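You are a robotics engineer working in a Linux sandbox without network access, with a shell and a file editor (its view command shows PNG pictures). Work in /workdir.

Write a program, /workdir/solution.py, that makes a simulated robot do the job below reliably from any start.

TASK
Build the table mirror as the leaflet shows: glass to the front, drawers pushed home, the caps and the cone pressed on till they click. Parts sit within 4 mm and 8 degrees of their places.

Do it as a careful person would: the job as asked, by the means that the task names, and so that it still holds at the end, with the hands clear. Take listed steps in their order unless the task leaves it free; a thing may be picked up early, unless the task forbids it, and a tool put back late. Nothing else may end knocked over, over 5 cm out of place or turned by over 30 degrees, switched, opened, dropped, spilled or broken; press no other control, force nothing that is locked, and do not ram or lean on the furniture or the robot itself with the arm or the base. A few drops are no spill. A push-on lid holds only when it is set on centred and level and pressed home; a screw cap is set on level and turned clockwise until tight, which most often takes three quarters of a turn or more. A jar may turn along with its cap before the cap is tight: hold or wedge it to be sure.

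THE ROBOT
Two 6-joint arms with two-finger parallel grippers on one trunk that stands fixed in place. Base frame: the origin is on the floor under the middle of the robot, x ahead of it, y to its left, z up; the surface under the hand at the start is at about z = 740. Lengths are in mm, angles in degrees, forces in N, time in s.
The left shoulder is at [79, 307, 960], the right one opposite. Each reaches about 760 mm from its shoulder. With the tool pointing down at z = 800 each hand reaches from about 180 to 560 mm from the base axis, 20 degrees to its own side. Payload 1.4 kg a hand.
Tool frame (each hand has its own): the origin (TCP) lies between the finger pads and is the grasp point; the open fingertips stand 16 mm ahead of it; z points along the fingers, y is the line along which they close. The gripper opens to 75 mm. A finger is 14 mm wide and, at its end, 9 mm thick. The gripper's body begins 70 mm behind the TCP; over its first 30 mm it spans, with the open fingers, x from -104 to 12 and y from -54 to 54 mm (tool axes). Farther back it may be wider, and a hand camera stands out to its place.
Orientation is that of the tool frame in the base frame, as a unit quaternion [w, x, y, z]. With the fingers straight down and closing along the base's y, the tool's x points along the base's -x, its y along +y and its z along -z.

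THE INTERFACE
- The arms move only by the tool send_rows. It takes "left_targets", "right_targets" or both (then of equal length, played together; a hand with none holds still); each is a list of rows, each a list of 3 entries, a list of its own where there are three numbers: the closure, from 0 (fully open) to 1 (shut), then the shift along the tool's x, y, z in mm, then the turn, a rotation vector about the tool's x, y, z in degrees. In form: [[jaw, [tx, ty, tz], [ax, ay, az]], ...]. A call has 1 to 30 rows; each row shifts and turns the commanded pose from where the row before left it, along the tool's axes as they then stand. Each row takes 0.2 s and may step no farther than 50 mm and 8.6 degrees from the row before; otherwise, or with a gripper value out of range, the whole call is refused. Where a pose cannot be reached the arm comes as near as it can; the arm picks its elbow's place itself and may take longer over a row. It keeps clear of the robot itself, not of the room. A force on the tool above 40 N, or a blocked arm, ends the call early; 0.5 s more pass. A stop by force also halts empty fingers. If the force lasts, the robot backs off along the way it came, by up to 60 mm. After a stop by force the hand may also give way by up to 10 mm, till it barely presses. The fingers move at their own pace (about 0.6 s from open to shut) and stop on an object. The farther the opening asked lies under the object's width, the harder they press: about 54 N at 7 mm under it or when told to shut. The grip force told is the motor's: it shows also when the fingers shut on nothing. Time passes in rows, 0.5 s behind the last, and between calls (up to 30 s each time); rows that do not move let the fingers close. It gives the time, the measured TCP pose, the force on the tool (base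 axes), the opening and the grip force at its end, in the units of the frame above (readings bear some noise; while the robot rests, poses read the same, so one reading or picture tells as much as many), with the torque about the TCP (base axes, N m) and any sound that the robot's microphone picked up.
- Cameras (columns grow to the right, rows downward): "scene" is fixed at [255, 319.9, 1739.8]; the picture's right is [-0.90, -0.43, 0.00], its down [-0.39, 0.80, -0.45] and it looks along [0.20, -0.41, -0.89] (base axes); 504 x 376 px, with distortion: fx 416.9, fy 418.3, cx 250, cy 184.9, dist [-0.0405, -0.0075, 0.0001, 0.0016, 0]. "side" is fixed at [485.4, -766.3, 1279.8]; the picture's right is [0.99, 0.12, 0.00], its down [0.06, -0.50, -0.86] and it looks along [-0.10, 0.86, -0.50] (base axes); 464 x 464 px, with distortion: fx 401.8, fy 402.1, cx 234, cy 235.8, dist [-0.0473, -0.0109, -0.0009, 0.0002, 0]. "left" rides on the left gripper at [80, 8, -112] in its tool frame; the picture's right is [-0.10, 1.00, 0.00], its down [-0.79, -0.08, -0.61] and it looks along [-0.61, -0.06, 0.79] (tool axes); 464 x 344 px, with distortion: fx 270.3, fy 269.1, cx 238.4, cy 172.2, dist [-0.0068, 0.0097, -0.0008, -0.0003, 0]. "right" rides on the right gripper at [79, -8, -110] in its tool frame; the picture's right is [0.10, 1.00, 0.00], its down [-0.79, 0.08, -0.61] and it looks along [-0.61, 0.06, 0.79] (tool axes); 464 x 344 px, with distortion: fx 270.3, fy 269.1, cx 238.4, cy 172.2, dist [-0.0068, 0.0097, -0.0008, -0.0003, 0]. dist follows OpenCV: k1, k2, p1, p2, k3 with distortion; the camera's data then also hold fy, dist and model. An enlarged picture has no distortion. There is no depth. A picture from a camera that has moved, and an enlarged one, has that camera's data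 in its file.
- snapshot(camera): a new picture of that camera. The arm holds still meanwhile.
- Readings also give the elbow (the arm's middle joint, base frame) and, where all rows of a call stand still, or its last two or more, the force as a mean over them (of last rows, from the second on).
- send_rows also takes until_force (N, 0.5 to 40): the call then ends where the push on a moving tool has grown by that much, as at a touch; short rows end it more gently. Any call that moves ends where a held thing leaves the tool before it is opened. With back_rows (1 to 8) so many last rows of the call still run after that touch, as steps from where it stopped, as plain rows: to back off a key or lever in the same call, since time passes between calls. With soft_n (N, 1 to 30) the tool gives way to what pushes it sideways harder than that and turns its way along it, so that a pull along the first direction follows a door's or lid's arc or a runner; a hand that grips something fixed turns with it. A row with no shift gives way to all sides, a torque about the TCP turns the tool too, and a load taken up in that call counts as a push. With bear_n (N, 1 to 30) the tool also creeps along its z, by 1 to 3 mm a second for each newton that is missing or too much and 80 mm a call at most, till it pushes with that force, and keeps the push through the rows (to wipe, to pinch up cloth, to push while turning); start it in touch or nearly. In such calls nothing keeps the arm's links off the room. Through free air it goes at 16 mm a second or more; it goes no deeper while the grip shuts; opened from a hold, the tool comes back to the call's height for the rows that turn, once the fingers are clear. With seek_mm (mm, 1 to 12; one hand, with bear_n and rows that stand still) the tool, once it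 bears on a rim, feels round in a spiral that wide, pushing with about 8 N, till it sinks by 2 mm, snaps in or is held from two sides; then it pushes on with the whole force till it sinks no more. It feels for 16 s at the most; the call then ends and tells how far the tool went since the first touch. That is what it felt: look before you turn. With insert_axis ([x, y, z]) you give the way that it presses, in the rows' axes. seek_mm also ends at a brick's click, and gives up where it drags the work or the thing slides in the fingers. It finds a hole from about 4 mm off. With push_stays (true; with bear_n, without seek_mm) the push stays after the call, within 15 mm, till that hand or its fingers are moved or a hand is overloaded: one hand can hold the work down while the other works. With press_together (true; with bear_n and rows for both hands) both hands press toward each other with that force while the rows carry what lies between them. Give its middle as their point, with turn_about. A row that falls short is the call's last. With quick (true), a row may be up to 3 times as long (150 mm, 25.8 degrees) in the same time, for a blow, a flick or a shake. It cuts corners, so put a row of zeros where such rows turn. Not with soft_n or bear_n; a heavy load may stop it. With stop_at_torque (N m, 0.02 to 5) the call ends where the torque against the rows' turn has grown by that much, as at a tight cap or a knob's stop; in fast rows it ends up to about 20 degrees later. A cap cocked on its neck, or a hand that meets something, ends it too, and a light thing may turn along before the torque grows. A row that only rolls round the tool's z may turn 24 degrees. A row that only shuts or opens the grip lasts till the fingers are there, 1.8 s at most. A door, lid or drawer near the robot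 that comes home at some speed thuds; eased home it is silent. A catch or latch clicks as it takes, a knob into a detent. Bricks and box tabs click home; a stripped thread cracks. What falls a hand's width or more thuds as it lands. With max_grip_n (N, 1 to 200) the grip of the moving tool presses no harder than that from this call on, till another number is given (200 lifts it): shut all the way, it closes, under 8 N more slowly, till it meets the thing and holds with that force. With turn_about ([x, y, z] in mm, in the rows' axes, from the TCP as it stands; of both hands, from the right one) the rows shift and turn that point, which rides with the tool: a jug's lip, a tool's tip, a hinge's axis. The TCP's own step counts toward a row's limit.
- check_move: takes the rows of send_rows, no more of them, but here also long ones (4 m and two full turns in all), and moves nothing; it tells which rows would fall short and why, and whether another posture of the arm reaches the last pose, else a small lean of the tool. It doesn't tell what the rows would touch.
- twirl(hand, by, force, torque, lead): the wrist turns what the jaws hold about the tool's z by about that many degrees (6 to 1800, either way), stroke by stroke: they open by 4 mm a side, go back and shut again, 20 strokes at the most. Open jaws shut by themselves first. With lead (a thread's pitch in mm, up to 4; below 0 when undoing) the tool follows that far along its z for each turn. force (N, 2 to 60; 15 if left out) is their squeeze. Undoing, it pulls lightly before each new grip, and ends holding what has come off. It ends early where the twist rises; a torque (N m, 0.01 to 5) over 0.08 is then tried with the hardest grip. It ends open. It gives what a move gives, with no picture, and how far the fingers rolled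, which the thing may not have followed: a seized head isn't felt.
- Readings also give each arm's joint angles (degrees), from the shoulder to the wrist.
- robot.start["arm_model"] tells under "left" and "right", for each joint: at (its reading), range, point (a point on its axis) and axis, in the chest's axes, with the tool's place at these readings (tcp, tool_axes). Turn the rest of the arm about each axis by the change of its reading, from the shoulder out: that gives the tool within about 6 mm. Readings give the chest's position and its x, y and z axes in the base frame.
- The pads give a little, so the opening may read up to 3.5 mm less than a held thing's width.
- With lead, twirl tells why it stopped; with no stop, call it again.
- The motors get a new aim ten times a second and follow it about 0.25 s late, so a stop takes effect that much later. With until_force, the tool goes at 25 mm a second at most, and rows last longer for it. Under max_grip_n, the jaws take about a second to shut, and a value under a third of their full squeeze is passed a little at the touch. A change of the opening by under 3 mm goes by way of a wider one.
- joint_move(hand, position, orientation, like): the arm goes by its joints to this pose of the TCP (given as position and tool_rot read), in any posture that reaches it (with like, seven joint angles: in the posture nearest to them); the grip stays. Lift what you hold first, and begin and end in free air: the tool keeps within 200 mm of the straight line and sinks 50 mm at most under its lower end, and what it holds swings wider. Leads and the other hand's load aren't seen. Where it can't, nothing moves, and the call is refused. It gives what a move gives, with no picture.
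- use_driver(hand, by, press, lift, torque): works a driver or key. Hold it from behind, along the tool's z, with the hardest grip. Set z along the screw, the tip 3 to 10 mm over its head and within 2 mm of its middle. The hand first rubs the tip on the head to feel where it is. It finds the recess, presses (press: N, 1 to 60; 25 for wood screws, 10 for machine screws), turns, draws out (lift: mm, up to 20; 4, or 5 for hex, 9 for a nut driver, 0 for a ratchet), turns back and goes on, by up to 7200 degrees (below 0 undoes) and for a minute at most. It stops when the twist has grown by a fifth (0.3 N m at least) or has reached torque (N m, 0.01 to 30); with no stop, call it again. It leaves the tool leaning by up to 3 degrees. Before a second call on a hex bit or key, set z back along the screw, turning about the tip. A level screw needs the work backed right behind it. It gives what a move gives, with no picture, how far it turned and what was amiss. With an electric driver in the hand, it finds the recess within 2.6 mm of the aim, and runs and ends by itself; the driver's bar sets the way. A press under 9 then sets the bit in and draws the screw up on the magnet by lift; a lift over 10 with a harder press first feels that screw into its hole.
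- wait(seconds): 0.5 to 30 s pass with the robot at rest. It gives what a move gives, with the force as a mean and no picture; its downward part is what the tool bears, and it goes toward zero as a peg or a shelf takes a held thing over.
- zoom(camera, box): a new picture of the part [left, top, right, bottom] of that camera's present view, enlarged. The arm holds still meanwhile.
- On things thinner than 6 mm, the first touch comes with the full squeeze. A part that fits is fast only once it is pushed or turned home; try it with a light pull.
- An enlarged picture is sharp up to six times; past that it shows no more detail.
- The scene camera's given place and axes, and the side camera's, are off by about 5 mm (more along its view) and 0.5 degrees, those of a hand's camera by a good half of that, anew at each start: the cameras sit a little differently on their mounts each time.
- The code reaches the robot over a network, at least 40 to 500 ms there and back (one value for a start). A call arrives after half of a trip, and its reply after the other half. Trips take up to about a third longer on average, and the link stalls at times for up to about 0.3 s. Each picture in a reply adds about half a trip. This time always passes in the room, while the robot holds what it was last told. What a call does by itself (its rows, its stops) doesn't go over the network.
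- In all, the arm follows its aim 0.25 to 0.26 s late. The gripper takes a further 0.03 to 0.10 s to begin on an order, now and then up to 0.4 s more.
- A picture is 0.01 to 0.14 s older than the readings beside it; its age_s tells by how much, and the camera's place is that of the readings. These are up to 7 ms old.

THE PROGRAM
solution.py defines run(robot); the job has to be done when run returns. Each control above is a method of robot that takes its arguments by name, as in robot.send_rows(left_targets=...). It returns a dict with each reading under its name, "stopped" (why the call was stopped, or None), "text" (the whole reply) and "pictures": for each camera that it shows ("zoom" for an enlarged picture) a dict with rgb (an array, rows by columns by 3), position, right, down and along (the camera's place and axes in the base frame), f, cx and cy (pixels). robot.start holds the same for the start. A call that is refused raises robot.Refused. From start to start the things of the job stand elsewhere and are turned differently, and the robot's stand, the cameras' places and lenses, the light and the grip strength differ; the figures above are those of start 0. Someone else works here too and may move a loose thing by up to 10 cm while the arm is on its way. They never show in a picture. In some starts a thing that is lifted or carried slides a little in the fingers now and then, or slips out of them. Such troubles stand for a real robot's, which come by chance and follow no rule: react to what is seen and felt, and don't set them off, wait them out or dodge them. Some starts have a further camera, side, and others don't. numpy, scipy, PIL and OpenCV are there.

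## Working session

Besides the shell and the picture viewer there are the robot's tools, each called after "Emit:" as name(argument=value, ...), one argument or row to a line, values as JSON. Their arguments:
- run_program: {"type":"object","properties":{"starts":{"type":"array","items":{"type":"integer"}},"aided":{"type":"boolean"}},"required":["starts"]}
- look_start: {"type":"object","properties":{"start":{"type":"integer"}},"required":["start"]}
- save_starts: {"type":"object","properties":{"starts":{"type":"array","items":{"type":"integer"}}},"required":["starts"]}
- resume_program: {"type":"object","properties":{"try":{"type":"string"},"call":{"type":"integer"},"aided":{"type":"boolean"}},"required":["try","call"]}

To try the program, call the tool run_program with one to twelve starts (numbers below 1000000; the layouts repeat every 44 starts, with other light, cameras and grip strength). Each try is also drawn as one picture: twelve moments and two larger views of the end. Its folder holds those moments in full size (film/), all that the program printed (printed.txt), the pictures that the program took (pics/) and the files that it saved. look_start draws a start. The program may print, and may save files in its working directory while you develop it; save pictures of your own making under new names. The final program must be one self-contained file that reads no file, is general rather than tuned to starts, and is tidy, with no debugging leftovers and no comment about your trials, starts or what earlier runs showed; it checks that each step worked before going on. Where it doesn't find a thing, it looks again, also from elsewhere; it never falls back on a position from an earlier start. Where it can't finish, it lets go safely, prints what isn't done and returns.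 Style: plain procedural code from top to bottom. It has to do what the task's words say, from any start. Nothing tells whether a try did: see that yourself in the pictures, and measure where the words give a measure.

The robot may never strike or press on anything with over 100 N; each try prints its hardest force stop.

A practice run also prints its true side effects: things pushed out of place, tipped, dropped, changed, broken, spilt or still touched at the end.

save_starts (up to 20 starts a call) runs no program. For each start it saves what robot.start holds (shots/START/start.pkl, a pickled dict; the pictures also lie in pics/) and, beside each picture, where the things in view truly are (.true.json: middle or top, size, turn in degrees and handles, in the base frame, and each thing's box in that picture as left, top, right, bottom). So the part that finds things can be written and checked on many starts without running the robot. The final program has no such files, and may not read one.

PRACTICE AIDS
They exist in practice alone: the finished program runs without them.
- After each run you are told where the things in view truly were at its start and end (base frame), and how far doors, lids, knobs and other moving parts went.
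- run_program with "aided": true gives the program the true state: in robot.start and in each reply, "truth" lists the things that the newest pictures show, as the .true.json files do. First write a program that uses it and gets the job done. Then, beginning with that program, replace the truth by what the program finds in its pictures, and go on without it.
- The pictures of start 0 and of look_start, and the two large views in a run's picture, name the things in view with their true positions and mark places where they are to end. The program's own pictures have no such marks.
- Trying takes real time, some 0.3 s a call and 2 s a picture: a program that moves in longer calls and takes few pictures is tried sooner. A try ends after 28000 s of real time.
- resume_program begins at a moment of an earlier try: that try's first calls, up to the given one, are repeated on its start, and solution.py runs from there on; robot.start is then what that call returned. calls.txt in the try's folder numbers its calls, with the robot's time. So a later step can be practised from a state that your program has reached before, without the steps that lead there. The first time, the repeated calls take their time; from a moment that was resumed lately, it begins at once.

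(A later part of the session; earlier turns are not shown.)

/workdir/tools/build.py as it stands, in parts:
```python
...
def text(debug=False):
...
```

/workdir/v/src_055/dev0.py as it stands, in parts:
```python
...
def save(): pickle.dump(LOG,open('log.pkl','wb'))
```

```bash
cd /workdir; cat src/job.py | head -520
```

```text
from plan import *

MOST_TROUBLES = 12

# ---------------------------------------------------------------- getting to know the table

def loose():
    """The things that should lie on the table, the big ones first."""
    names = ['chest', *DRAWERS, 'stand', 'mirror', 'post 1', 'post 2', 'dish', 'cone', 'cap 1', 'cap 2']
    return [name for name in names if name not in SEATED and name != HELD.get('name')]


def survey():
    """Park the arms and find the things with the fixed cameras."""
    park_both()
    names = loose()
    for camera in [camera for camera in ('scene', 'side') if camera in JOB['robot'].start['pictures']]:
        view = overview(camera) if names else None
        if view is not None:
            take_stock(view, names)
            note_elbow_room()
        names = [name for name in names if name not in PLACE]
    if 'board' not in PLACE:
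        raise Trouble('the felt board is not found')


def calibrate(hand):
    """Learn where the hand and its camera truly are from looks at the board."""
    s, cov, good = SIDE[hand], None, 0
    park(OTHER[hand])
    for x, y, heading, gap in ((190, -20, 15, 75), (70, -40, 55, 52), (170, -60, -20, 75), (120, 0, 35, 75), (220, -70, 0, 75)):
        T = viewpoint(hand, apply(PLACE['board'], (-s * x, y, 20)), (310, 340, 280), [-s * heading], (6, 16, 26))
        if T is None:
            continue
        ARM[hand]['gap'] = gap
        travel(hand, T)
        if good < 2:
            cov = tune_mount(hand, cov)
        good += look(hand) == 'found'
        if good == 3:
            ARM[hand]['tuned'] = True
            return
    raise Trouble(f'the {hand} camera cannot make out the board')


def require(*names):
    """Search with the hands' cameras for those of the things that the fixed cameras do not show."""
    for hand, s in SIDE.items():
        for x, y, heading in ((0, -60, 30), (0, 110, 50), (200, 110, 0), (200, -70, 0), (330, 0, -45), (-130, 0, 70)):
            missing = [name for name in names if name not in PLACE and name != HELD.get('name')]
            if not missing:
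                return
            T = viewpoint(hand, apply(PLACE['board'], (-s * x, y, 0)), (300, 360), -s * (heading + np.array([0, 25, -25])))
            if T is not None and HELD.get('hand', hand) == hand:
                go_to_look(hand, T)
                if look(hand) == 'found':
                    take_stock(JOB['views'][0], missing)
                    note_elbow_room()
    missing = [name for name in names if name not in PLACE and name != HELD.get('name')]
    if missing:
        PHANTOMS.clear()
        raise Trouble('not found: ' + ', '.join(missing))


def views_round(spot, headings, count):
    """Hands and poses for looking at a spot from different sides; the hand that is out already comes first."""
    hands, views = sorted(SIDE, key=lambda hand: -np.abs(read_joints(hand) - PARKED).max()), []
    for heading in headings:
        poses = ((hand, viewpoint(hand, spot, (260, 310, 380), heading + np.array([0, 12, -12]), (12, 24, 0, 36))) for hand in hands)
        views += [view for view in poses if view[1] is not None][:1]
        if len(views) == count:
            break
    return views


def go_to_look(hand, T):
    park(OTHER[hand])
    ARM[hand]['gap'] = 75
    travel(hand, T)


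def examine(name):
    """Look closely, from two sides, at how a part lies."""
    spot, views = middle_of(*thing(name)), []
    for hand, T in views_round(spot, (30, -30, 70, -70, 0, 110, -110), 4):
        if len(views) < 2 and not out_of_sight(hand, T, spot, [name]):
            go_to_look(hand, T)
            if look(hand, near=spot + (shape_of(name)['radius'] + 12) * box((-0.8, 0.8), (-0.8, 0.8), (-0.5, 0.5))) == 'found':
                views.append(JOB['views'][-1])
    UNSURE.discard(name)
    if views:
        seek(views, name, [(spot, UP)], True)
    if name not in PLACE:
        PHANTOMS.append(spot)
        raise Trouble(f'the {name} is not where it seemed to be')


# ---------------------------------------------------------------- taking and putting down

# the corners with which a part enters its seat
LEADING = {'drawer': box((-29, 29), (DRAWER_LENGTH,), (0, 31)), 'post': square((0, 0), 7, (0, 22)),
           'mirror': box((-80, 80), (0,), (-TAB_HALF,))}


def take(name, plan, lift=None):
    hand, way = plan['hand'], plan['way']

    def stops():
        part = PLACE[name] @ plan['turn']
        return stops_of(part, way, lift_of(name, part) if lift is None else lift)

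    park(OTHER[hand])
    ARM[hand]['gap'] = opening(name, way)
    for _ in range(4):
        travel(hand, stops()[2])
        verdict = look(hand, name, apply(stops()[0], box((-25, 25), (-35, 35), (-15, 15))), True)
        if verdict != 'found' and JOB.get('missed') != name:
            JOB['missed'] = name
            UNSURE.update({name} - {'chest'})
            raise Trouble(f'the {name} is not seen where it was')
        if np.less(gap_between(tool_pose(hand), stops()[2]), (9, 5)).all():
            break
    JOB['missed'] = None
    if reach_cost(hand, stops()) > plan['cost'] + 5:
        raise Trouble(f'the {name} lies too far out for this grip')
    ARM[hand]['way out'] = stops()[2]
    met = slide(hand, stops()[2] @ pose((0, 0, 3)), stops()[0] @ pose((0, 0, -7)), step=8, until_force=18)
    if not met:
        look(hand, name)
    held, lifted, _ = stops()
    if met or not move_to(hand, held, 5):
        UNSURE.update({name} - {'chest'})
        raise Trouble(f'the hand met something on its way to the {name}')
    play(hand, [[1.0, [0, 0, 0], [0, 0, 0]]], max_grip_n=60 if name == 'chest' else 40)
    if not max(way['width'] - 5.5, 1.0) < read_gap(hand) < way['width'] + (4 if name == 'mirror' else 2.5):
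        PHANTOMS.extend([middle_of(*thing(name))] * (verdict != 'found'))
        forget(name)
        raise Trouble(f'the fingers did not close on the {name}')
    off = inv(tool_pose(hand)) @ held
    off = pose(off[:3, 3] * (1, 0, 1), rotvec(off) * (0, 1, 0))
    HELD.update(hand=hand, name=name, T=off @ inv(way['G']), taken=off @ inv(way['G']), way=way)
    forget(name)
    ARM[hand]['way out'] = lifted
    slide(hand, lifted, step=7)


def see_place(onto, near=()):
    """Look at the held part and its place; the chest is watched by the free hand too, whose view is the wider."""
    hand, place = HELD['hand'], 'chest' if onto else 'stand' if HELD['name'] == 'mirror' else 'board'
    unwatched = bool(onto) and look(OTHER[hand], 'chest', anew=True) != 'found'
    if look(hand, place, near, unwatched) != 'found' and unwatched:
        raise Trouble(f"the place for the {HELD['name']} is not where it was")
    if onto and len(near) and not unwatched:
        look_across(OTHER[hand], near)


def approach(goal, shift, onto=()):
    """Bring the held part before its goal, along -shift; goal gives the part's pose from what is known at the time."""
    hand, name = HELD['hand'], HELD['name']

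    def tool():
        return shifted(goal(), shift + 6 * unit(shift)) @ inv(HELD['T'])

    park(OTHER[hand])
    travel(hand, stand_off(hand, tool()))
    if onto:
        watch(tool())
    see_place(onto)
    if (np.isinf(reach_cost(hand, stops_of(goal(), HELD['way'], shift)))
            or place_room(hand, name, HELD['way'], goal(), shift, list(onto)) < 0):
        JOB['cramped'], JOB['awry'] = bool(onto) and JOB.get('awry') == name, name
        raise Trouble(f'the {name} cannot be put there as it lies in the fingers')
    travel(hand, tool())


def line_up(goal, shift, spots, onto=(), rough=False):
    """Hold the part clear of its goal by the shift, and correct by sight till these spots of it are true."""
    hand, out = HELD['hand'], unit(shift)
    for tries in range(4):
        see_place(onto, np.vstack([apply(goal(), spots), apply(held_pose(), spots)]))
        T = shifted(goal(), shift) @ inv(HELD['T'])
        ARM[hand]['way out'] = shifted(T, 3 * out)
        off = np.linalg.norm(np.cross(apply(held_pose(), spots) - apply(goal(), spots), out), axis=1).max()
        if tries == 3 or (off < 1.3 and tries) or (off < 3 and rough):
            return
        slide(hand, shifted(T, 3 * out), shifted(T, -2 * out), step=3)


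def insert(part, shift, beyond, limit, radius):
    """Ease the held part to this pose, and so far beyond, circling at the mouth so that it does not catch there.

    A part that bears on a rim from above skids away from the shoulder, so the circle draws toward that.
    Ends where the arm stays behind by more than the limit; gives the way that the part has still to go.
    """
    hand, T, out = HELD['hand'], part @ inv(HELD['T']), unit(shift)
    depth = np.linalg.norm(shift) - CLEAR
    u, inward = unit(np.cross(out, (1, 2, 3))), out[2] * toward_shoulder(hand, T)
    stops = [shifted(T, out * (depth + 2 - 6.5 * s) + inward * max(0.4, 3 * s - 1.2)
                     + radius * min(1, 6 * s, 6 - 6 * s) * (u * np.cos(19 * s) + np.cross(out, u) * np.sin(19 * s)))
             for s in np.linspace(0, 1, 22)]
    for left in np.linspace(max(depth - 7, -beyond), -beyond, 1 + int(np.ceil(max(depth - 9, 0) / 16))):
        lag = -push(hand, *stops, shifted(T, left * out)) @ out
        stops = []
        if lag > limit:
            break
    return left + lag


def hook_in(part):
    """Set the held dish into its ring: one edge first, along to the wall, then level. Gives the way still to go."""
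    hand, T = HELD['hand'], part @ inv(HELD['T'])

    def tipped(toward, angle, shift, height):
        edge = part[:3, 3] + 22 * toward
        return motion(np.r_[shift * toward + height * UP, angle * np.cross(UP, toward)], edge) @ T

    ahead = unit(np.cross(T[:3, 1], UP))
    toward = max(ahead, -ahead, key=lambda way: margin_of(joints_for(hand, tipped(way, 9, -4, 2))))
    path = ((9, -4, 8), (9, -4, 1), (9, 3.5, 1), (3, 3, 0.5), (0, 1.5, -1.5))
    return -1.5 - push(hand, *(tipped(toward, *stop) for stop in path), step=5)[2]


def let_go():
    """Take the push off the part, open the fingers and stand back."""
    hand, way = HELD['hand'], HELD['way']
    if ARM[hand].get('aim') is not None:
        slide(hand, tool_pose(hand), step=2)
    HELD.clear()
    ARM[hand]['way out'] = tool_pose(hand) @ way['back']
    set_gap(hand, way['width'] + 10)
    slide(hand, ARM[hand]['way out'], step=9)


def stand_mirror(seat, lift):
    """Ease the held mirror back into this seat of the stand; gives its pose there."""
    for aside in np.outer((0, 0, 1.5, -1.5), FRONT):
        line_up(lambda: PLACE['stand'] @ shifted(seat, aside), lift, LEADING['mirror'])
        if insert(PLACE['stand'] @ shifted(seat, aside), lift, 1.5, 5, 1.5) < 7:
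            return PLACE['stand'] @ seat
        slide(HELD['hand'], ARM[HELD['hand']]['way out'], step=4)
    raise Trouble('the mirror does not go back into the stand')


def put_down(goal):
    hand, name, lift = HELD['hand'], HELD['name'], lift_of(HELD['name'], goal)
    approach(lambda: goal, lift)
    if name == 'mirror':
        goal = stand_mirror(inv(PLACE['stand']) @ goal, lift)
    else:
        low = shifted(goal, max(2 - over_ground(hand_at(hand, goal @ inv(HELD['T']), read_gap(hand))[:2]), 0) * UP)
        line_up(lambda: low, lift, shape_of(name)['corners'], rough=True)
        push(hand, shifted(low, 0.8 * lift) @ inv(HELD['T']), shifted(low, -1.5 * UP) @ inv(HELD['T']))
    let_go()
    PLACE[name] = goal
    settle_on(name, goal, leeway(name, 2, 2) + spread(0, 0, 1, 0.5, 0.5, 0))
    if tilt_of(goal) > 3:
        examine(name)
    elif look(hand, name, apply(goal, shape_of(name)['corners']), True) in ('gone', 'unclear'):
        raise Trouble(f'the {name} does not stand where it was put')


def put_by(name, avoid=None):
    """Put a part, which may be in the hand already, at a free place and facing the robot as far as may be."""
    if HELD and HELD['name'] != name:
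        put_by(HELD['name'], avoid)
    goals, costs = spare_poses(name, avoid)
    plan = None if lies_flat(name) else plan_carry(name, goals, costs + askew(goals) * (kind_of(name) not in ROUND), 20 * UP)
    plan = plan or (plan_rescue(name) if name != 'chest' else None)
    if plan is None:
        JOB['cramped'] = True
        raise Trouble(f'the {name} cannot be put by')
    if not HELD:
        take(name, plan)
    put_down(plan['goal'])


def fetch(name, goals, costs, shift, onto=()):
    """Take a part so that it can be brought to one of the goals, putting it by on the way if need be."""
    if HELD and HELD['name'] != name:
        put_by(HELD['name'], lane_of(PLACE['chest']) if onto else None)
    for detours in range(5):
        plan = plan_carry(name, goals, costs, shift, onto)
        awkward = plan is None or (plan['cost'] > np.min(costs) + 7 and not detours)
        detour = plan_detour(name, goals, costs, shift, onto) if awkward else None
        if detour and (plan is None or detour['cost'] + 2 < plan['cost']):
            plan = detour
        if plan is None and (lies_flat(name) or not detours and (HELD or kind_of(name) not in STAND_SEATS)):
            put_by(name)
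            continue
        if plan is None:
            break
        if not HELD:
            take(name, plan)
        if plan is not detour:
            return plan['goal']
        put_down(plan['goal'])
    JOB['cramped'] = bool(onto)
    raise Trouble(f'the {name} cannot be brought to its place')


# ---------------------------------------------------------------- checking the parts on the chest

SURE = 0.45     # the score from which one view of a part is enough
# how a part may lie off its seat (spreads along and about the chest's axes)
PLAY = {'drawer': (0.7, 4, 0.25, 0.3, 0.3, 0.7), 'cone': (2, 2, 2, 3, 3, 0.01), 'dish': (2, 2, 1.5, 4, 4, 0.01),
        'post': (1, 1, 3, 1.5, 1.5, 1), 'mirror': (4, 0.8, 1.5, 2, 1, 0.7), 'cap': (2, 2, 2.5, 3, 3, 0.01)}
# how far off its seat it may be seen
GOOD_ENOUGH = {'drawer': (4, 2, 4), 'cone': (4, 4, 5), 'dish': (3.5, 3.5, 3), 'post': (4, 4, 4),
               'mirror': (2.5, 5, 5), 'cap': (4.5, 4.5, 6)}


def seat_near(name, at):
    """The seat for a part that is nearest to this pose on the chest."""
    seats = [seat @ turn for seat in seats_of(name) for turn in twins(name)]
    return min(seats, key=lambda seat: sum(gap_between(seat, at)))


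def settled(name, at):
    """The seat of a part that was measured at this pose; the mirror and the drawers keep what they have of their play."""
    seat = seat_near(name, at)
    free = {'mirror': (1, 0, 0), 'drawer': (0, at[1, 3] < seat[1, 3], 0)}.get(kind_of(name), 0)
    return shifted(seat, (at - seat)[:3, 3] * free)


def sits_well(name, at):
    seat = seat_near(name, at)
    off = middle_of(shape_of(name), at) - middle_of(shape_of(name), seat)
    if name in DRAWERS and off[1] > 0:     # it cannot have passed its stop
        off[1] /= 3
    turn = tilt_of(at) if kind_of(name) in ROUND else gap_between(seat, at)[1]
    return np.linalg.norm(off / GOOD_ENOUGH[kind_of(name)]) < 1 and turn < 6


def inspect(names, hand=None):
    """See that the parts sit as they should, from where the hand is or else from other sides.

    Those that do count as done; the others stay where they are seen, or are lost.
    """
    best, absent = dict.fromkeys(names, (0, None)), set()
    headings = yaw_of(PLACE['chest']) + np.array([90, 55, 125, 20, 160, -90, -55, -125, -10, -170])
    for hand, T in [(hand, None)] * bool(hand) + views_round(apply(PLACE['chest'], (0, 0, 80)), headings, 3):
        unsure = [name for name, (score, at) in best.items() if score < SURE or not sits_well(name, at)]
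        if not unsure:
            break
        if T is not None:
            go_to_look(hand, T)
        near = np.vstack([apply(PLACE[name], shape_of(name)['corners']) for name in unsure])
        verdict = look(hand, 'chest', near, True)
        if verdict == 'gone' and T is not None:
            raise Trouble('the chest is not where it was')
        for name in unsure * (verdict == 'found'):
            at, score, plain = measure(name, SEATED[name], spread(*PLAY[kind_of(name)]))
            if score > SURE and kind_of(name) == 'post' and name not in DONE:
                check_fork(name, PLACE['chest'] @ at)
            if score > max(best[name][0], FOUND):
                best[name] = score, at
            elif plain:
                absent.add(name)
    for name, (score, at) in best.items():
        if at is None and name in absent:
            unseat(name)
        elif at is None or sits_well(name, at):
            set_on_chest(name, SEATED[name] if at is None else settled(name, at))
            DONE.add(name)
        else:
            set_on_chest(name, at)
            DONE.discard(name)
    amiss = [name for name in names if name not in DONE]
    if amiss:
        raise Trouble('not well seated: ' + ', '.join(amiss))


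# ---------------------------------------------------------------- the leaflet's steps

def lying_at(spots, names, margin):
    """Those of the loose parts that lie within a margin of the spots."""
    return [name for name in names if name in PLACE and name not in SEATED
            and np.linalg.norm(spots[:, None, :2] - apply(PLACE[name], shape_of(name)['probes'])[:, :2], axis=2).min() < margin]


def clear_trunk():
    """Put by what lies close to the trunk, and first what stands where the hand must lean out for that."""
    for name in [name for name in loose() if name in PLACE and middle_of(*thing(name))[0] < BY_TRUNK]:
        room = middle_of(*thing(name)) + box(range(0, 161, 10), range(-50, 51, 10), (0,))
        for other in lying_at(room, [other for other in ('chest', *DRAWERS) if other != name], 12):
            put_by(other, room)
        put_by(name)


def set_chest():
    """Stand the chest where the work on it is easy, with the dish out of the way; elsewhere, if it was cramped."""
    cramped = JOB.pop('cramped', False)
    clear_trunk()
    for name in lying_at(lane_of(PLACE['chest']), DRAWERS, 9)[:cramped * (JOB['troubles'] % 2)]:
        return put_by(name, lane_of(PLACE['chest']))
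    JOB['tight'] += [PLACE['chest']] * cramped
    poses, costs = chest_places()
    present = np.inf if tilt_of(PLACE['chest']) > 2 or cramped else chest_costs(PLACE['chest'][None], -1)[0] + crowding(PLACE['chest'])
    stays = present <= costs.min() + (20 if SEATED else 4)
    best = PLACE['chest'] if stays else poses[costs.argmin()]
    for name in lying_at(lane_of(best), ['dish'], 22):
        put_by(name, lane_of(best))
    if not stays:
        near = alike(poses, best, 0.2, 25) & (costs < costs.min() + 3)
        JOB['tight'].append(best)     # unless the chest gets there
        put_down(fetch('chest', poses[near], costs[near], 20 * UP))
        JOB['tight'].pop()


def went_in(name, part, shift, attempt):
    """Try to put the held part in its seat; a cap or the cone is pressed on till it clicks."""
    hand, kind = HELD['hand'], kind_of(name)
    JOB['heard'] = ''
    if kind == 'drawer':
        room = min(distance_between(finger, thing('chest')) for finger in hand_at(hand, part @ inv(HELD['T']), 58)[:2])
        return insert(part, shift, np.clip(1.2 * room - 3, -6, 8), 2.8 + 0.4 * attempt, 1.6) < 9
    if kind == 'dish':
        return hook_in(part) < 1.3 + attempt
    left = insert(part, shift, 1.5, 4, min(1.6 + 0.5 * attempt, 3) if kind != 'mirror' else 0.4)
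    if kind in ('post', 'mirror'):
        return left < 7
    for press in (3.5, 5.5, 7.5, 9.5):
        if left < DEPTH[kind] - 2 and 'snap' not in JOB['heard']:
            push(hand, shifted(part, -press * UP) @ inv(HELD['T']))
    return 'snap' in JOB['heard'] or (left < 2.5 and attempt > 0)


def slide_mirror(hand, x):
    """Slide the held mirror, which is so far off the middle, along its tabs."""
    if abs(x) > 0.7:
        move_to(hand, shifted(tool_pose(hand), 1.5 * UP - x * PLACE['chest'][:3, 0]), 1.5, 0.8)


def bring(name, seat):
    """Fetch a part, put it in its seat and let go of it; gives the hand that did so."""
    kind = kind_of(name)
    spots = LEADING.get(kind, circle(shape_of(name)['half'][0], 0, n=8))
    onto = ['chest'] + [n for n in SEATED if kind in ('mirror', 'cap') and kind_of(n) in ('post', 'mirror') and n != name]
    unseat(name)
    entry, shift = entry_of(name, seat)
    goals = PLACE['chest'] @ entry @ twins(name)
    goal = fetch(name, goals, np.zeros(len(goals)), PLACE['chest'][:3, :3] @ shift, onto)
    entry = entry @ twins(name)[np.abs(goals - goal).sum(axis=(1, 2)).argmin()]
    hand = HELD['hand']
    closing = unit((inv(PLACE['chest']) @ goal @ inv(HELD['T']))[:3, 1] * (1, 1, 0))
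    across = {'drawer': (1, 0, 0), 'mirror': (-1, 0, 0)}.get(kind, closing)
    other = unit(np.cross(shift, across))
    approach(lambda: PLACE['chest'] @ entry, PLACE['chest'][:3, :3] @ shift, onto)
    for attempt, (a, b) in enumerate([(0, 0), (0, 0), (0, 2), (0, -2), (1.5, 0), (-1.5, 0), (0, 4), (0, -4)]):
        aside = pose(a * np.array(across) + b * other * (0.6 if kind == 'drawer' else 1))
        line_up(lambda: PLACE['chest'] @ aside @ entry, PLACE['chest'][:3, :3] @ shift, spots, onto)
        if attempt and name != 'mirror' and gap_between(HELD['taken'], HELD['T'])[1] > 12:     # wrenched round in the fingers
            break
        if went_in(name, PLACE['chest'] @ aside @ entry, PLACE['chest'][:3, :3] @ shift, attempt):
            if name == 'mirror':
                see_place(onto, apply(held_pose(), spots))
                slide_mirror(hand, (inv(PLACE['chest']) @ held_pose())[0, 3])
            at = inv(PLACE['chest']) @ held_pose()
            set_on_chest(name, shifted(seat, (0, (at - seat)[1, 3], 0)) if kind == 'drawer' else entry)
            let_go()
            if kind in ('cone', 'cap') and JOB['heard'].rfind('snap') <= JOB['heard'].rfind('pop'):
                raise Trouble(f'the {name} has not clicked on')
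            return hand
        slide(hand, ARM[hand]['way out'], step=4)
    put_by(name)
    raise Trouble(f'the {name} does not go into its seat')


def see_drawer(hand, name):
    """Measure a drawer that stands out of its bay."""
    if look(hand, 'chest', apply(PLACE[name], box((-36, 36), (-15, 25), (0, 40))), True) != 'found':
        raise Trouble('the chest is not where it was')
    at, score, _ = measure(name, SEATED[name], spread(0.8, 5, 1.5, 3, 0.4, 0.8))
    if score < FOUND:
        unseat(name)
        raise Trouble(f'the {name} is not seen in its bay')
    set_on_chest(name, at)


def push_home(name):
    """Push a drawer by its knob to its stop; the light chest may give way a little."""
    home = seats_of(name)[0]
    cost, hand, first, last = plan_push(name, 0.02)
    if np.isinf(cost):
        JOB['cramped'] = True
        raise Trouble(f'the {name} cannot be reached to push it home')
    park(OTHER[hand])
    ARM[hand]['gap'] = 0
    travel(hand, PLACE[name] @ shifted(first, OFF_KNOB))
    if look(hand, 'chest', anew=True) in ('gone', 'unclear'):
        raise Trouble('the chest is not where it was')
    ARM[hand]['way out'] = PLACE[name] @ shifted(first, OFF_KNOB)
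    slide(hand, PLACE[name] @ shifted(first, (0, -14, 0)), step=6)
    move_to(hand, PLACE[name] @ shifted(first, (0, -7, 0)), 4)
    out, beyond = max((home - SEATED[name])[1, 3], 0), 5 + min(JOB['troubles'], 2)
    for s in np.linspace(0, 1, int(out / 20) + 2)[1:]:
        G = shifted(blend(first, last, s), (0, s * (out + beyond) - out, 0))
        if push(hand, PLACE['chest'] @ home @ G) @ PLACE['chest'][:3, 1] > 7:
            break
    set_on_chest(name, home)
    slide(hand, PLACE[name] @ shifted(last, (0, -14, 0)), PLACE[name] @ shifted(last, OFF_KNOB), step=6)


def in_bay(name):
    """Whether a drawer lies deep enough in its bay to be pushed home."""
    at = inv(PLACE['chest'] @ seats_of(name)[0]) @ PLACE[name]
    return abs(at[0, 3]) < 5 and -62 < at[1, 3] < 4 and abs(at[2, 3]) < 11 and np.linalg.norm(rotvec(at)) < 14


def fit_drawer(name):
    if name not in SEATED:
        see_drawer(bring(name, seats_of(name)[0]), name)
    push_home(name)
    inspect([name])


def centre_mirror():
    """Slide the mirror along its tabs to the middle."""
    seat, x = seats_of('mirror')[0], SEATED['mirror'][0, 3]
    unseat('mirror')
```

```bash
cd /workdir; python3 - <<'E'
from PIL import Image, ImageDraw
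P='runs/056_start305/pics/'
names=['393_scene','394_zoom','396_zoom','403_left','404_zoom','406_left','407_zoom','446_right','447_zoom','449_right','450_zoom','517_left']
W,H=480,360
im=Image.new('RGB',(W*4,H*3))
for i,n in enumerate(names):
    a=Image.open(P+n+'.png').convert('RGB'); a.thumbnail((W,H)); ImageDraw.Draw(a).text((4,4),n,fill=(255,255,0)); im.paste(a,((i%4)*W,(i//4)*H))
im.save('/tmp/m305.png')
E
cat src/find.py | head -420
```

```text
from see import *
from parts import *


# ---------------------------------------------------------------- finding the parts in a view

PLACE, DOUBT = {}, {}      # pose and covariance of each thing that is found
SEATED = {}                # the parts that are on the chest, with their poses in its frame
UNSURE = set()             # the parts that were lost and have only been seen from afar since
PHANTOMS = []              # where a part seemed to be and was not
PARTS = ['chest', 'mirror', 'post 1', 'post 2', *DRAWERS, 'dish', 'cone', 'cap 1', 'cap 2']
FOUND = 0.33               # least score of a fit that counts
TRUNK = (SHAPES['trunk'], np.eye(4))


def thing(name):
    return shape_of(name), PLACE[name]


def riders_of(name):
    """What moves along with a thing, as (shape, pose in its frame)."""
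    return [(shape_of(n), T) for n, T in SEATED.items() if name == 'chest']


def screens(but=(), grow=1.5):
    """What may hide a thing, as (shape, pose, margin)."""
    return [thing(name) + (grow,) for name in PLACE if name != 'board' and name not in but]


def lies_flat(name):
    return name in PLACE and tilt_of(PLACE[name]) > 45


def body_of(name):
    """The names that move as one with a thing."""
    return [name, *SEATED] if name == 'chest' else [name]


def unsteady():
    """The parts on the chest whose places there are not sure."""
    return [name for name in SEATED if name not in DONE or name == 'mirror']


def firm_body(name):
    return [thing(other) for other in body_of(name) if other not in unsteady()]


def leeway(name, across, turn):
    """A covariance for a thing that may have been pushed about on what it stands on."""
    upright = kind_of(name) in ROUND and PLACE[name][2, 2] > 0.9
    tilt = turn * (0.04 if name == 'chest' else 0.15)
    return spread(across, across, 0.15 * across, tilt, tilt, 0.01 if upright else turn)


def settle_on(name, T, cov):
    PLACE[name] = T
    DOUBT[name] = cov + leeway(name, 0.6, 0.4)
    if name == 'chest':
        level, doubt = support(shape_of(name), pose(T[:3, 3], (0, 0, yaw_of(T))))
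        PLACE[name] = level if doubt[0] < 1 else T
        PLACE.update({rider: PLACE[name] @ seat for rider, seat in SEATED.items()})


def set_on_chest(name, seat):
    SEATED[name], PLACE[name] = seat, PLACE['chest'] @ seat


def unseat(name):
    """Count a part that was on the chest as loose again."""
    DONE.discard(name)
    if SEATED.pop(name, None) is not None:
        DOUBT[name] = leeway(name, 2, 2) + spread(0, 0, 1.5, 2, 2, 0)


def forget(name):
    for lost in body_of(name):
        PLACE.pop(lost, None)


def covered(view, things, grow, but=None):
    """Mask of the pixels on the things' solids, but for those of one colour."""
    mask = np.zeros(view['rgb'].shape[:2], np.uint8)
    for shape, T in things:
        for solid, colour in zip(shape['solids'], shape['colours']):
            uv, depth = project(view, apply(T, solid))
            if depth.min() > 10 and colour != but:
                cv2.fillConvexPoly(mask, cv2.convexHull(uv.round().astype(np.int32)), 1)
    return cv2.dilate(mask, np.ones((2 * grow + 1,) * 2, np.uint8)) > 0


def felt_casts(view, pts):
    """The colour casts under which the view would show felt at many of the points, the likeliest first."""
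    uv = project(view, pts)[0]
    u, v = uv[in_picture(view, uv)].round().astype(int).T
    a, b, light = (channel[v, u] for channel in chroma(view['rgb']))
    offs, casts = np.c_[a, b][(light > 3.7) & (light < 5.4)] - COLOURS['felt'][:2], []
    offs = offs[(np.abs(offs) < 0.4).all(axis=1)]
    while len(offs) > 30:
        near = (np.abs(offs[::4, None] - offs) < 0.05).all(axis=2)
        casts.append(np.median(offs[near[near.sum(axis=1).argmax()]], axis=0).tolist())
        offs = offs[(np.abs(offs - casts[-1]) > 0.08).any(axis=1)]
    return casts


def cast_seen(view, others):
    """The camera's colour cast, as the felt shows it where nothing hides it."""
    pts = apply(PLACE['board'], box(np.linspace(-280, 280, 40), np.linspace(-130, 130, 20), (0,)))
    return (felt_casts(view, pts[unhidden(view, pts, [], others)]) + [view['cast']])[0]


def find_board(view):
    """The pose of the rectangle in reach that best matches the felt in the view, or None, and the colour cast under which it does."""
    cell, n, best = 5.0, 221, (0, None, (0, 0))
    grid = box((np.arange(n) - n // 2) * cell, (np.arange(n) - n // 2) * cell, (0,))
    in_reach = (np.linalg.norm(grid, axis=1) < 280).reshape(n, n)
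    frames = [pose((450, 0, FELT_Z), (0, 0, yaw)) for yaw in range(-135, -44, 3)]
    maps = [project(view, apply(T, grid))[0].reshape(n, n, 2).astype(np.float32) for T in frames]
    for cast in [(0, 0)] + felt_casts(view, box(range(300, 560, 10), range(-280, 281, 10), (FELT_Z,)))[:3]:
        tinted = dict(view, cast=cast)
        felt = colour_map(tinted, 'felt')
        fills = [cv2.blur(cv2.remap(felt, at, None, cv2.INTER_LINEAR), (int(300 / cell), int(600 / cell))) for at in maps]
        frame, spot = divmod(np.argmax(fills * in_reach), n * n)
        T = frames[frame] @ pose(grid[spot])
        fit = locate([tinted], [(SHAPES['board'], T)], [TRUNK + (15,)], spread(12, 12, 2, 0.3, 0.3, 2.5), 3000)
        merit = (fit['amount'] * (fit['share'] - 0.35) - 50 * np.abs(cast).max()) * fit['colour'] * (fit['score'] > 0.2)
        best = max(best, (merit, fit['move'] @ T, cast), key=lambda option: option[0])
    return best[1:]


def find_ledge(view):
    """The shift at which a fixed camera's view shows the front edge of the robot's trunk."""
    ledge, cov = [[(SHAPES['ledge'], np.eye(4))]], spread(9, 0.01, 0.01, 0.01, 0.01, 0.5)
    fits = [adjust([view], ledge, [EXACT], [], np.array([160.0, 0, 860]), cov, [pose((x, 0, 0)), np.eye(4)], (1.6, 1.3, 1.1))
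            for x in range(-18, 19, 6)]
    return max(fits, key=lambda fit: fit['share'][0] - (fit['moves'][0][0, 3] / 40) ** 2)['moves'][0]


def lies_over(name, point):
    return name in PLACE and (np.abs(apply(inv(PLACE[name]), point)[:2]) < shape_of(name)['half'][:2]).all()


def beyond_board(pts):
    """How far the points lie outside the board's edge."""
    return (np.abs(apply(inv(PLACE['board']), pts)[..., :2]) - (300, 150)).max(axis=-1)


def support(shape, T):
    """The pose let down on what is under it, and its doubt in height and tilt."""
    corners = apply(T, shape['corners'])
    over = beyond_board(corners)
    down = shifted(T, (0, 0, -corners[:, 2].min() + shape['feet'] * max(T[2, 2], 0)))
    for name, height in TOPS.items():
        if shape is not shape_of(name) and lies_over(name, middle_of(shape, T)):
            return shifted(down, (0, 0, FELT_Z + height)), (2.0 if name == 'chest' else 7.0, 4.0, 4.0)
    balanced = shape is not SHAPES['chest'] and beyond_board(middle_of(shape, T)) < -12
    if over.max() < 8 or over.min() > 0 or balanced:
        return shifted(down, (0, 0, FELT_Z if over.min() < 0 else TABLE_Z)), (0.3, 0.4, 0.4)
    tilt = 0.6 * np.degrees(np.arctan(8 / np.ptp(shape['corners'][:, :2], axis=0).min() * 2))
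    if shape is SHAPES['dish']:     # it can only lean outward
        axis = unit(np.cross(UP, corners[over.argmax()] - middle_of(shape, T)))
        down, tilt = motion(np.r_[0, 0, 0, tilt * axis], middle_of(shape, down)) @ down, tilt / 2
    return shifted(down, (0, 0, FELT_Z - 2)), (2.0, tilt, tilt)


def changes(view, old):
    """How surely each pixel of a fixed camera's view differs from an earlier one."""
    H = view['K'] @ view['cam'][:3, :3].T @ old['cam'][:3, :3] @ np.linalg.inv(old['K'])
    before = cv2.warpPerspective(old['rgb'], H, view['rgb'].shape[1::-1], borderMode=cv2.BORDER_REPLICATE)
    now, before = (np.log(cv2.GaussianBlur(rgb.astype(np.float32), (0, 0), 1.5) + 25) for rgb in (view['rgb'], before))
    return np.clip(np.abs(now - before).max(axis=2) / 0.12 - 0.5, 0, 1)


def blobs(view, name, count, fall=None, within=np.inf):
    """The rays to where the most of a thing's colour lies that no known thing accounts for, near the board.

    After a fall, they lie within reach of its place; and what is new in the view counts too, since glare changes colours.
    """
    colour, size, height = PATCHES[kind_of(name)]
    white, like = colour == 'white', colour_map(view, colour or name.split()[0])
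    if fall is not None and 'changes' in view:
        strange = (1 - colour_map(view, 'felt')) * ~covered(view, [s[:2] for s in screens(['stand'])], 5)
        like = view['changes'] * (like + 0.6 * strange)
    like *= ~covered(view, [s[:2] for s in screens()], 1, None if white else 'white')
    if 'mask' in view:
        like *= ~view['mask']
    rows, cols = like.shape
    pixels = box(np.arange(cols), np.arange(rows), (0,))[:, :2]
    where = at_height(view, pixels, FELT_Z + height)
    near = (np.abs(apply(inv(PLACE['board']), where)[:, :2]) < ((330, 215) if white else (420, 330))).all(axis=1)
    if fall is not None:
        near &= np.linalg.norm(where[:, :2] - fall[:2], axis=1) < within
    scale = view['K'][0, 0] / np.median(project(view, where[near])[1]) if near.any() else 1.0
    fine, coarse = (cv2.GaussianBlur(like, (0, 0), s * size * scale) for s in (0.3, 0.8))
    like = (fine - 0.8 * coarse) * near.reshape(cols, rows).T
    peaks = (like == cv2.dilate(like, np.ones((int(0.8 * size * scale) | 1,) * 2, np.uint8))) & (like > 0.02)
    peaks = np.flatnonzero(peaks.T)
    peaks = peaks[np.argsort(-like.T.ravel()[peaks])[:count]]
    return [(spot, view['cam'][:3, 3] - spot) for spot in where[peaks]]


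def spots_on(rays, height):
    """Where the rays, each a point and a direction, pass so high over the felt or over the chest."""
    low, high = ([p + d * (FELT_Z + top + height - p[2]) / d[2] for p, d in rays] for top in (0, CHEST_TOP))
    return [spot for spot in low if not lies_over('chest', spot)] + [spot for spot in high if lies_over('chest', spot)]


def guesses(name, rays, fallen):
    """Poses, with covariances, in which a thing may stand in the stand or on the rays, or lie there after a fall."""
    shape, kind = shape_of(name), kind_of(name)
    out = [(PLACE['stand'] @ seat, spread(1.5, 1.5, 0.5, 2, 2, 2)) for seat in STAND_SEATS.get(kind, []) if 'stand' in PLACE]
    across = 0.15 * PATCHES[kind][1] + 2
    for turn in [(0, 0, 0)] * (fallen or kind not in STAND_SEATS) + FALLEN.get(kind, []) * fallen:
        step = 360 if kind in ROUND and turn[0] % 180 == 0 else 30 if kind in ROUND else 15
        height = np.ptp(apply(pose(turn=turn), shape['corners'])[:, 2]) / 2 if fallen else PATCHES[kind][2]
        for spot in spots_on(rays, height):
            for yaw in range(0, 360, step):
                T = pose(turn=(0, 0, yaw)) @ pose(turn=turn)
                T, doubt = support(shape, shifted(T, spot - apply(T, shape['middle'])))
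                doubt, lengthwise = np.maximum(doubt, np.array([3, 5, 5]) * any(turn)), np.r_[0.3 * shape['half'][2] * T[:2, 2], 0, 0, 0, 0]
                out.append((T, spread(across, across, *doubt, 0.4 * step if step < 360 else 0.01) + np.outer(lengthwise, lengthwise)))
    return out


def seek(views, name, rays, fallen):
    """Search the views for a thing, and settle on the pose that the most of its edges speak for."""
    forget(name)
    shape, others = shape_of(name), screens() + [TRUNK + (4,)]
    body = [(shape, np.eye(4))] + riders_of(name)
    taken = [middle_of(*thing(other)) for other in PLACE if other not in ('board', 'stand')]
    twin = [middle_of(*thing(other)) for other in PLACE if shape_of(other) is shape]
    ranked, tried, best = [], [], 0
    for T, cov in guesses(name, rays, fallen):
        if all(np.linalg.norm(middle_of(shape, T) - p) > 12 for p in taken + PHANTOMS):
            for score, M in search(views[-1], moved(T, body), others, middle_of(shape, T), cov, 300, keep=0):
                ranked.append((score + 0.03 * T[2, 2] + 0.15 * (kind_of(name) in ROUND and tilt_of(T) > 179), M @ T, cov))
    for _, T, cov in sorted(ranked, key=lambda r: -r[0]):
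        if len(tried) < (14 if fallen else 5) and not any(np.less(gap_between(T, other), (8, 25)).all() for other in tried):
            tried.append(T)
            fit = locate(views, moved(T, body), others, cov, 600)
            whole = sum(outline(view, moved(T, body), border=-500)[2].sum() for view in views)
            merit = fit['amount'] * (fit['score'] * (1 + 0.05 * T[2, 2]) - 0.3)
            at = fit['move'] @ T
            phantom = any(np.linalg.norm(middle_of(shape, at) - p) < 8 + shape['radius'] / 3 for p in PHANTOMS + twin)
            afloat = tilt_of(at) > 20 and abs((at - support(shape, at)[0])[2, 3]) > 14
            if fit['score'] * min(1, 1.4 * fit['amount'] / whole) > FOUND and merit > best and not phantom and not afloat:
                best = merit
                settle_on(name, at, fit['cov'])


def joined(tiles, pts, mm_per_px):
    """One view of the space round the points, upright to the board, from pictures of one fixed camera."""
    eye, middle = tiles[0]['cam'][:3, 3], (pts.min(axis=0) + pts.max(axis=0)) / 2
    along = unit(middle - eye)
    down = unit(np.cross(along, PLACE['board'][:3, 0]))
    cam = shifted(np.eye(4), eye)
    cam[:3, :3] = np.c_[np.cross(down, along), down, along]
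    f = np.linalg.norm(middle - eye) / mm_per_px
    c = apply(inv(cam), pts)
    uv = f * c[:, :2] / c[:, 2:]
    K = np.array([[f, 0, -uv[:, 0].min()], [0, f, -uv[:, 1].min()], [0, 0, 1]])
    size = tuple(int(n) for n in np.ptp(uv, axis=0))
    total = weight = 0
    for tile in tiles:
        H = K @ cam[:3, :3].T @ tile['cam'][:3, :3] @ np.linalg.inv(tile['K'])
        inset = [np.minimum(np.arange(n), np.arange(n)[::-1]) for n in tile['size'][::-1]]
        w = (np.minimum.outer(*inset).clip(0, 25) * (tile['K'][0, 0] / f) ** 6).astype(np.float32)
        w = cv2.warpPerspective(w, H, size)[..., None] + 1e-12
        total = total + w * cv2.warpPerspective(tile['rgb'], H, size, flags=cv2.INTER_CUBIC, borderMode=cv2.BORDER_REPLICATE)
        weight = weight + w
    return view_of((total / weight).astype(np.uint8), K, cam)
```

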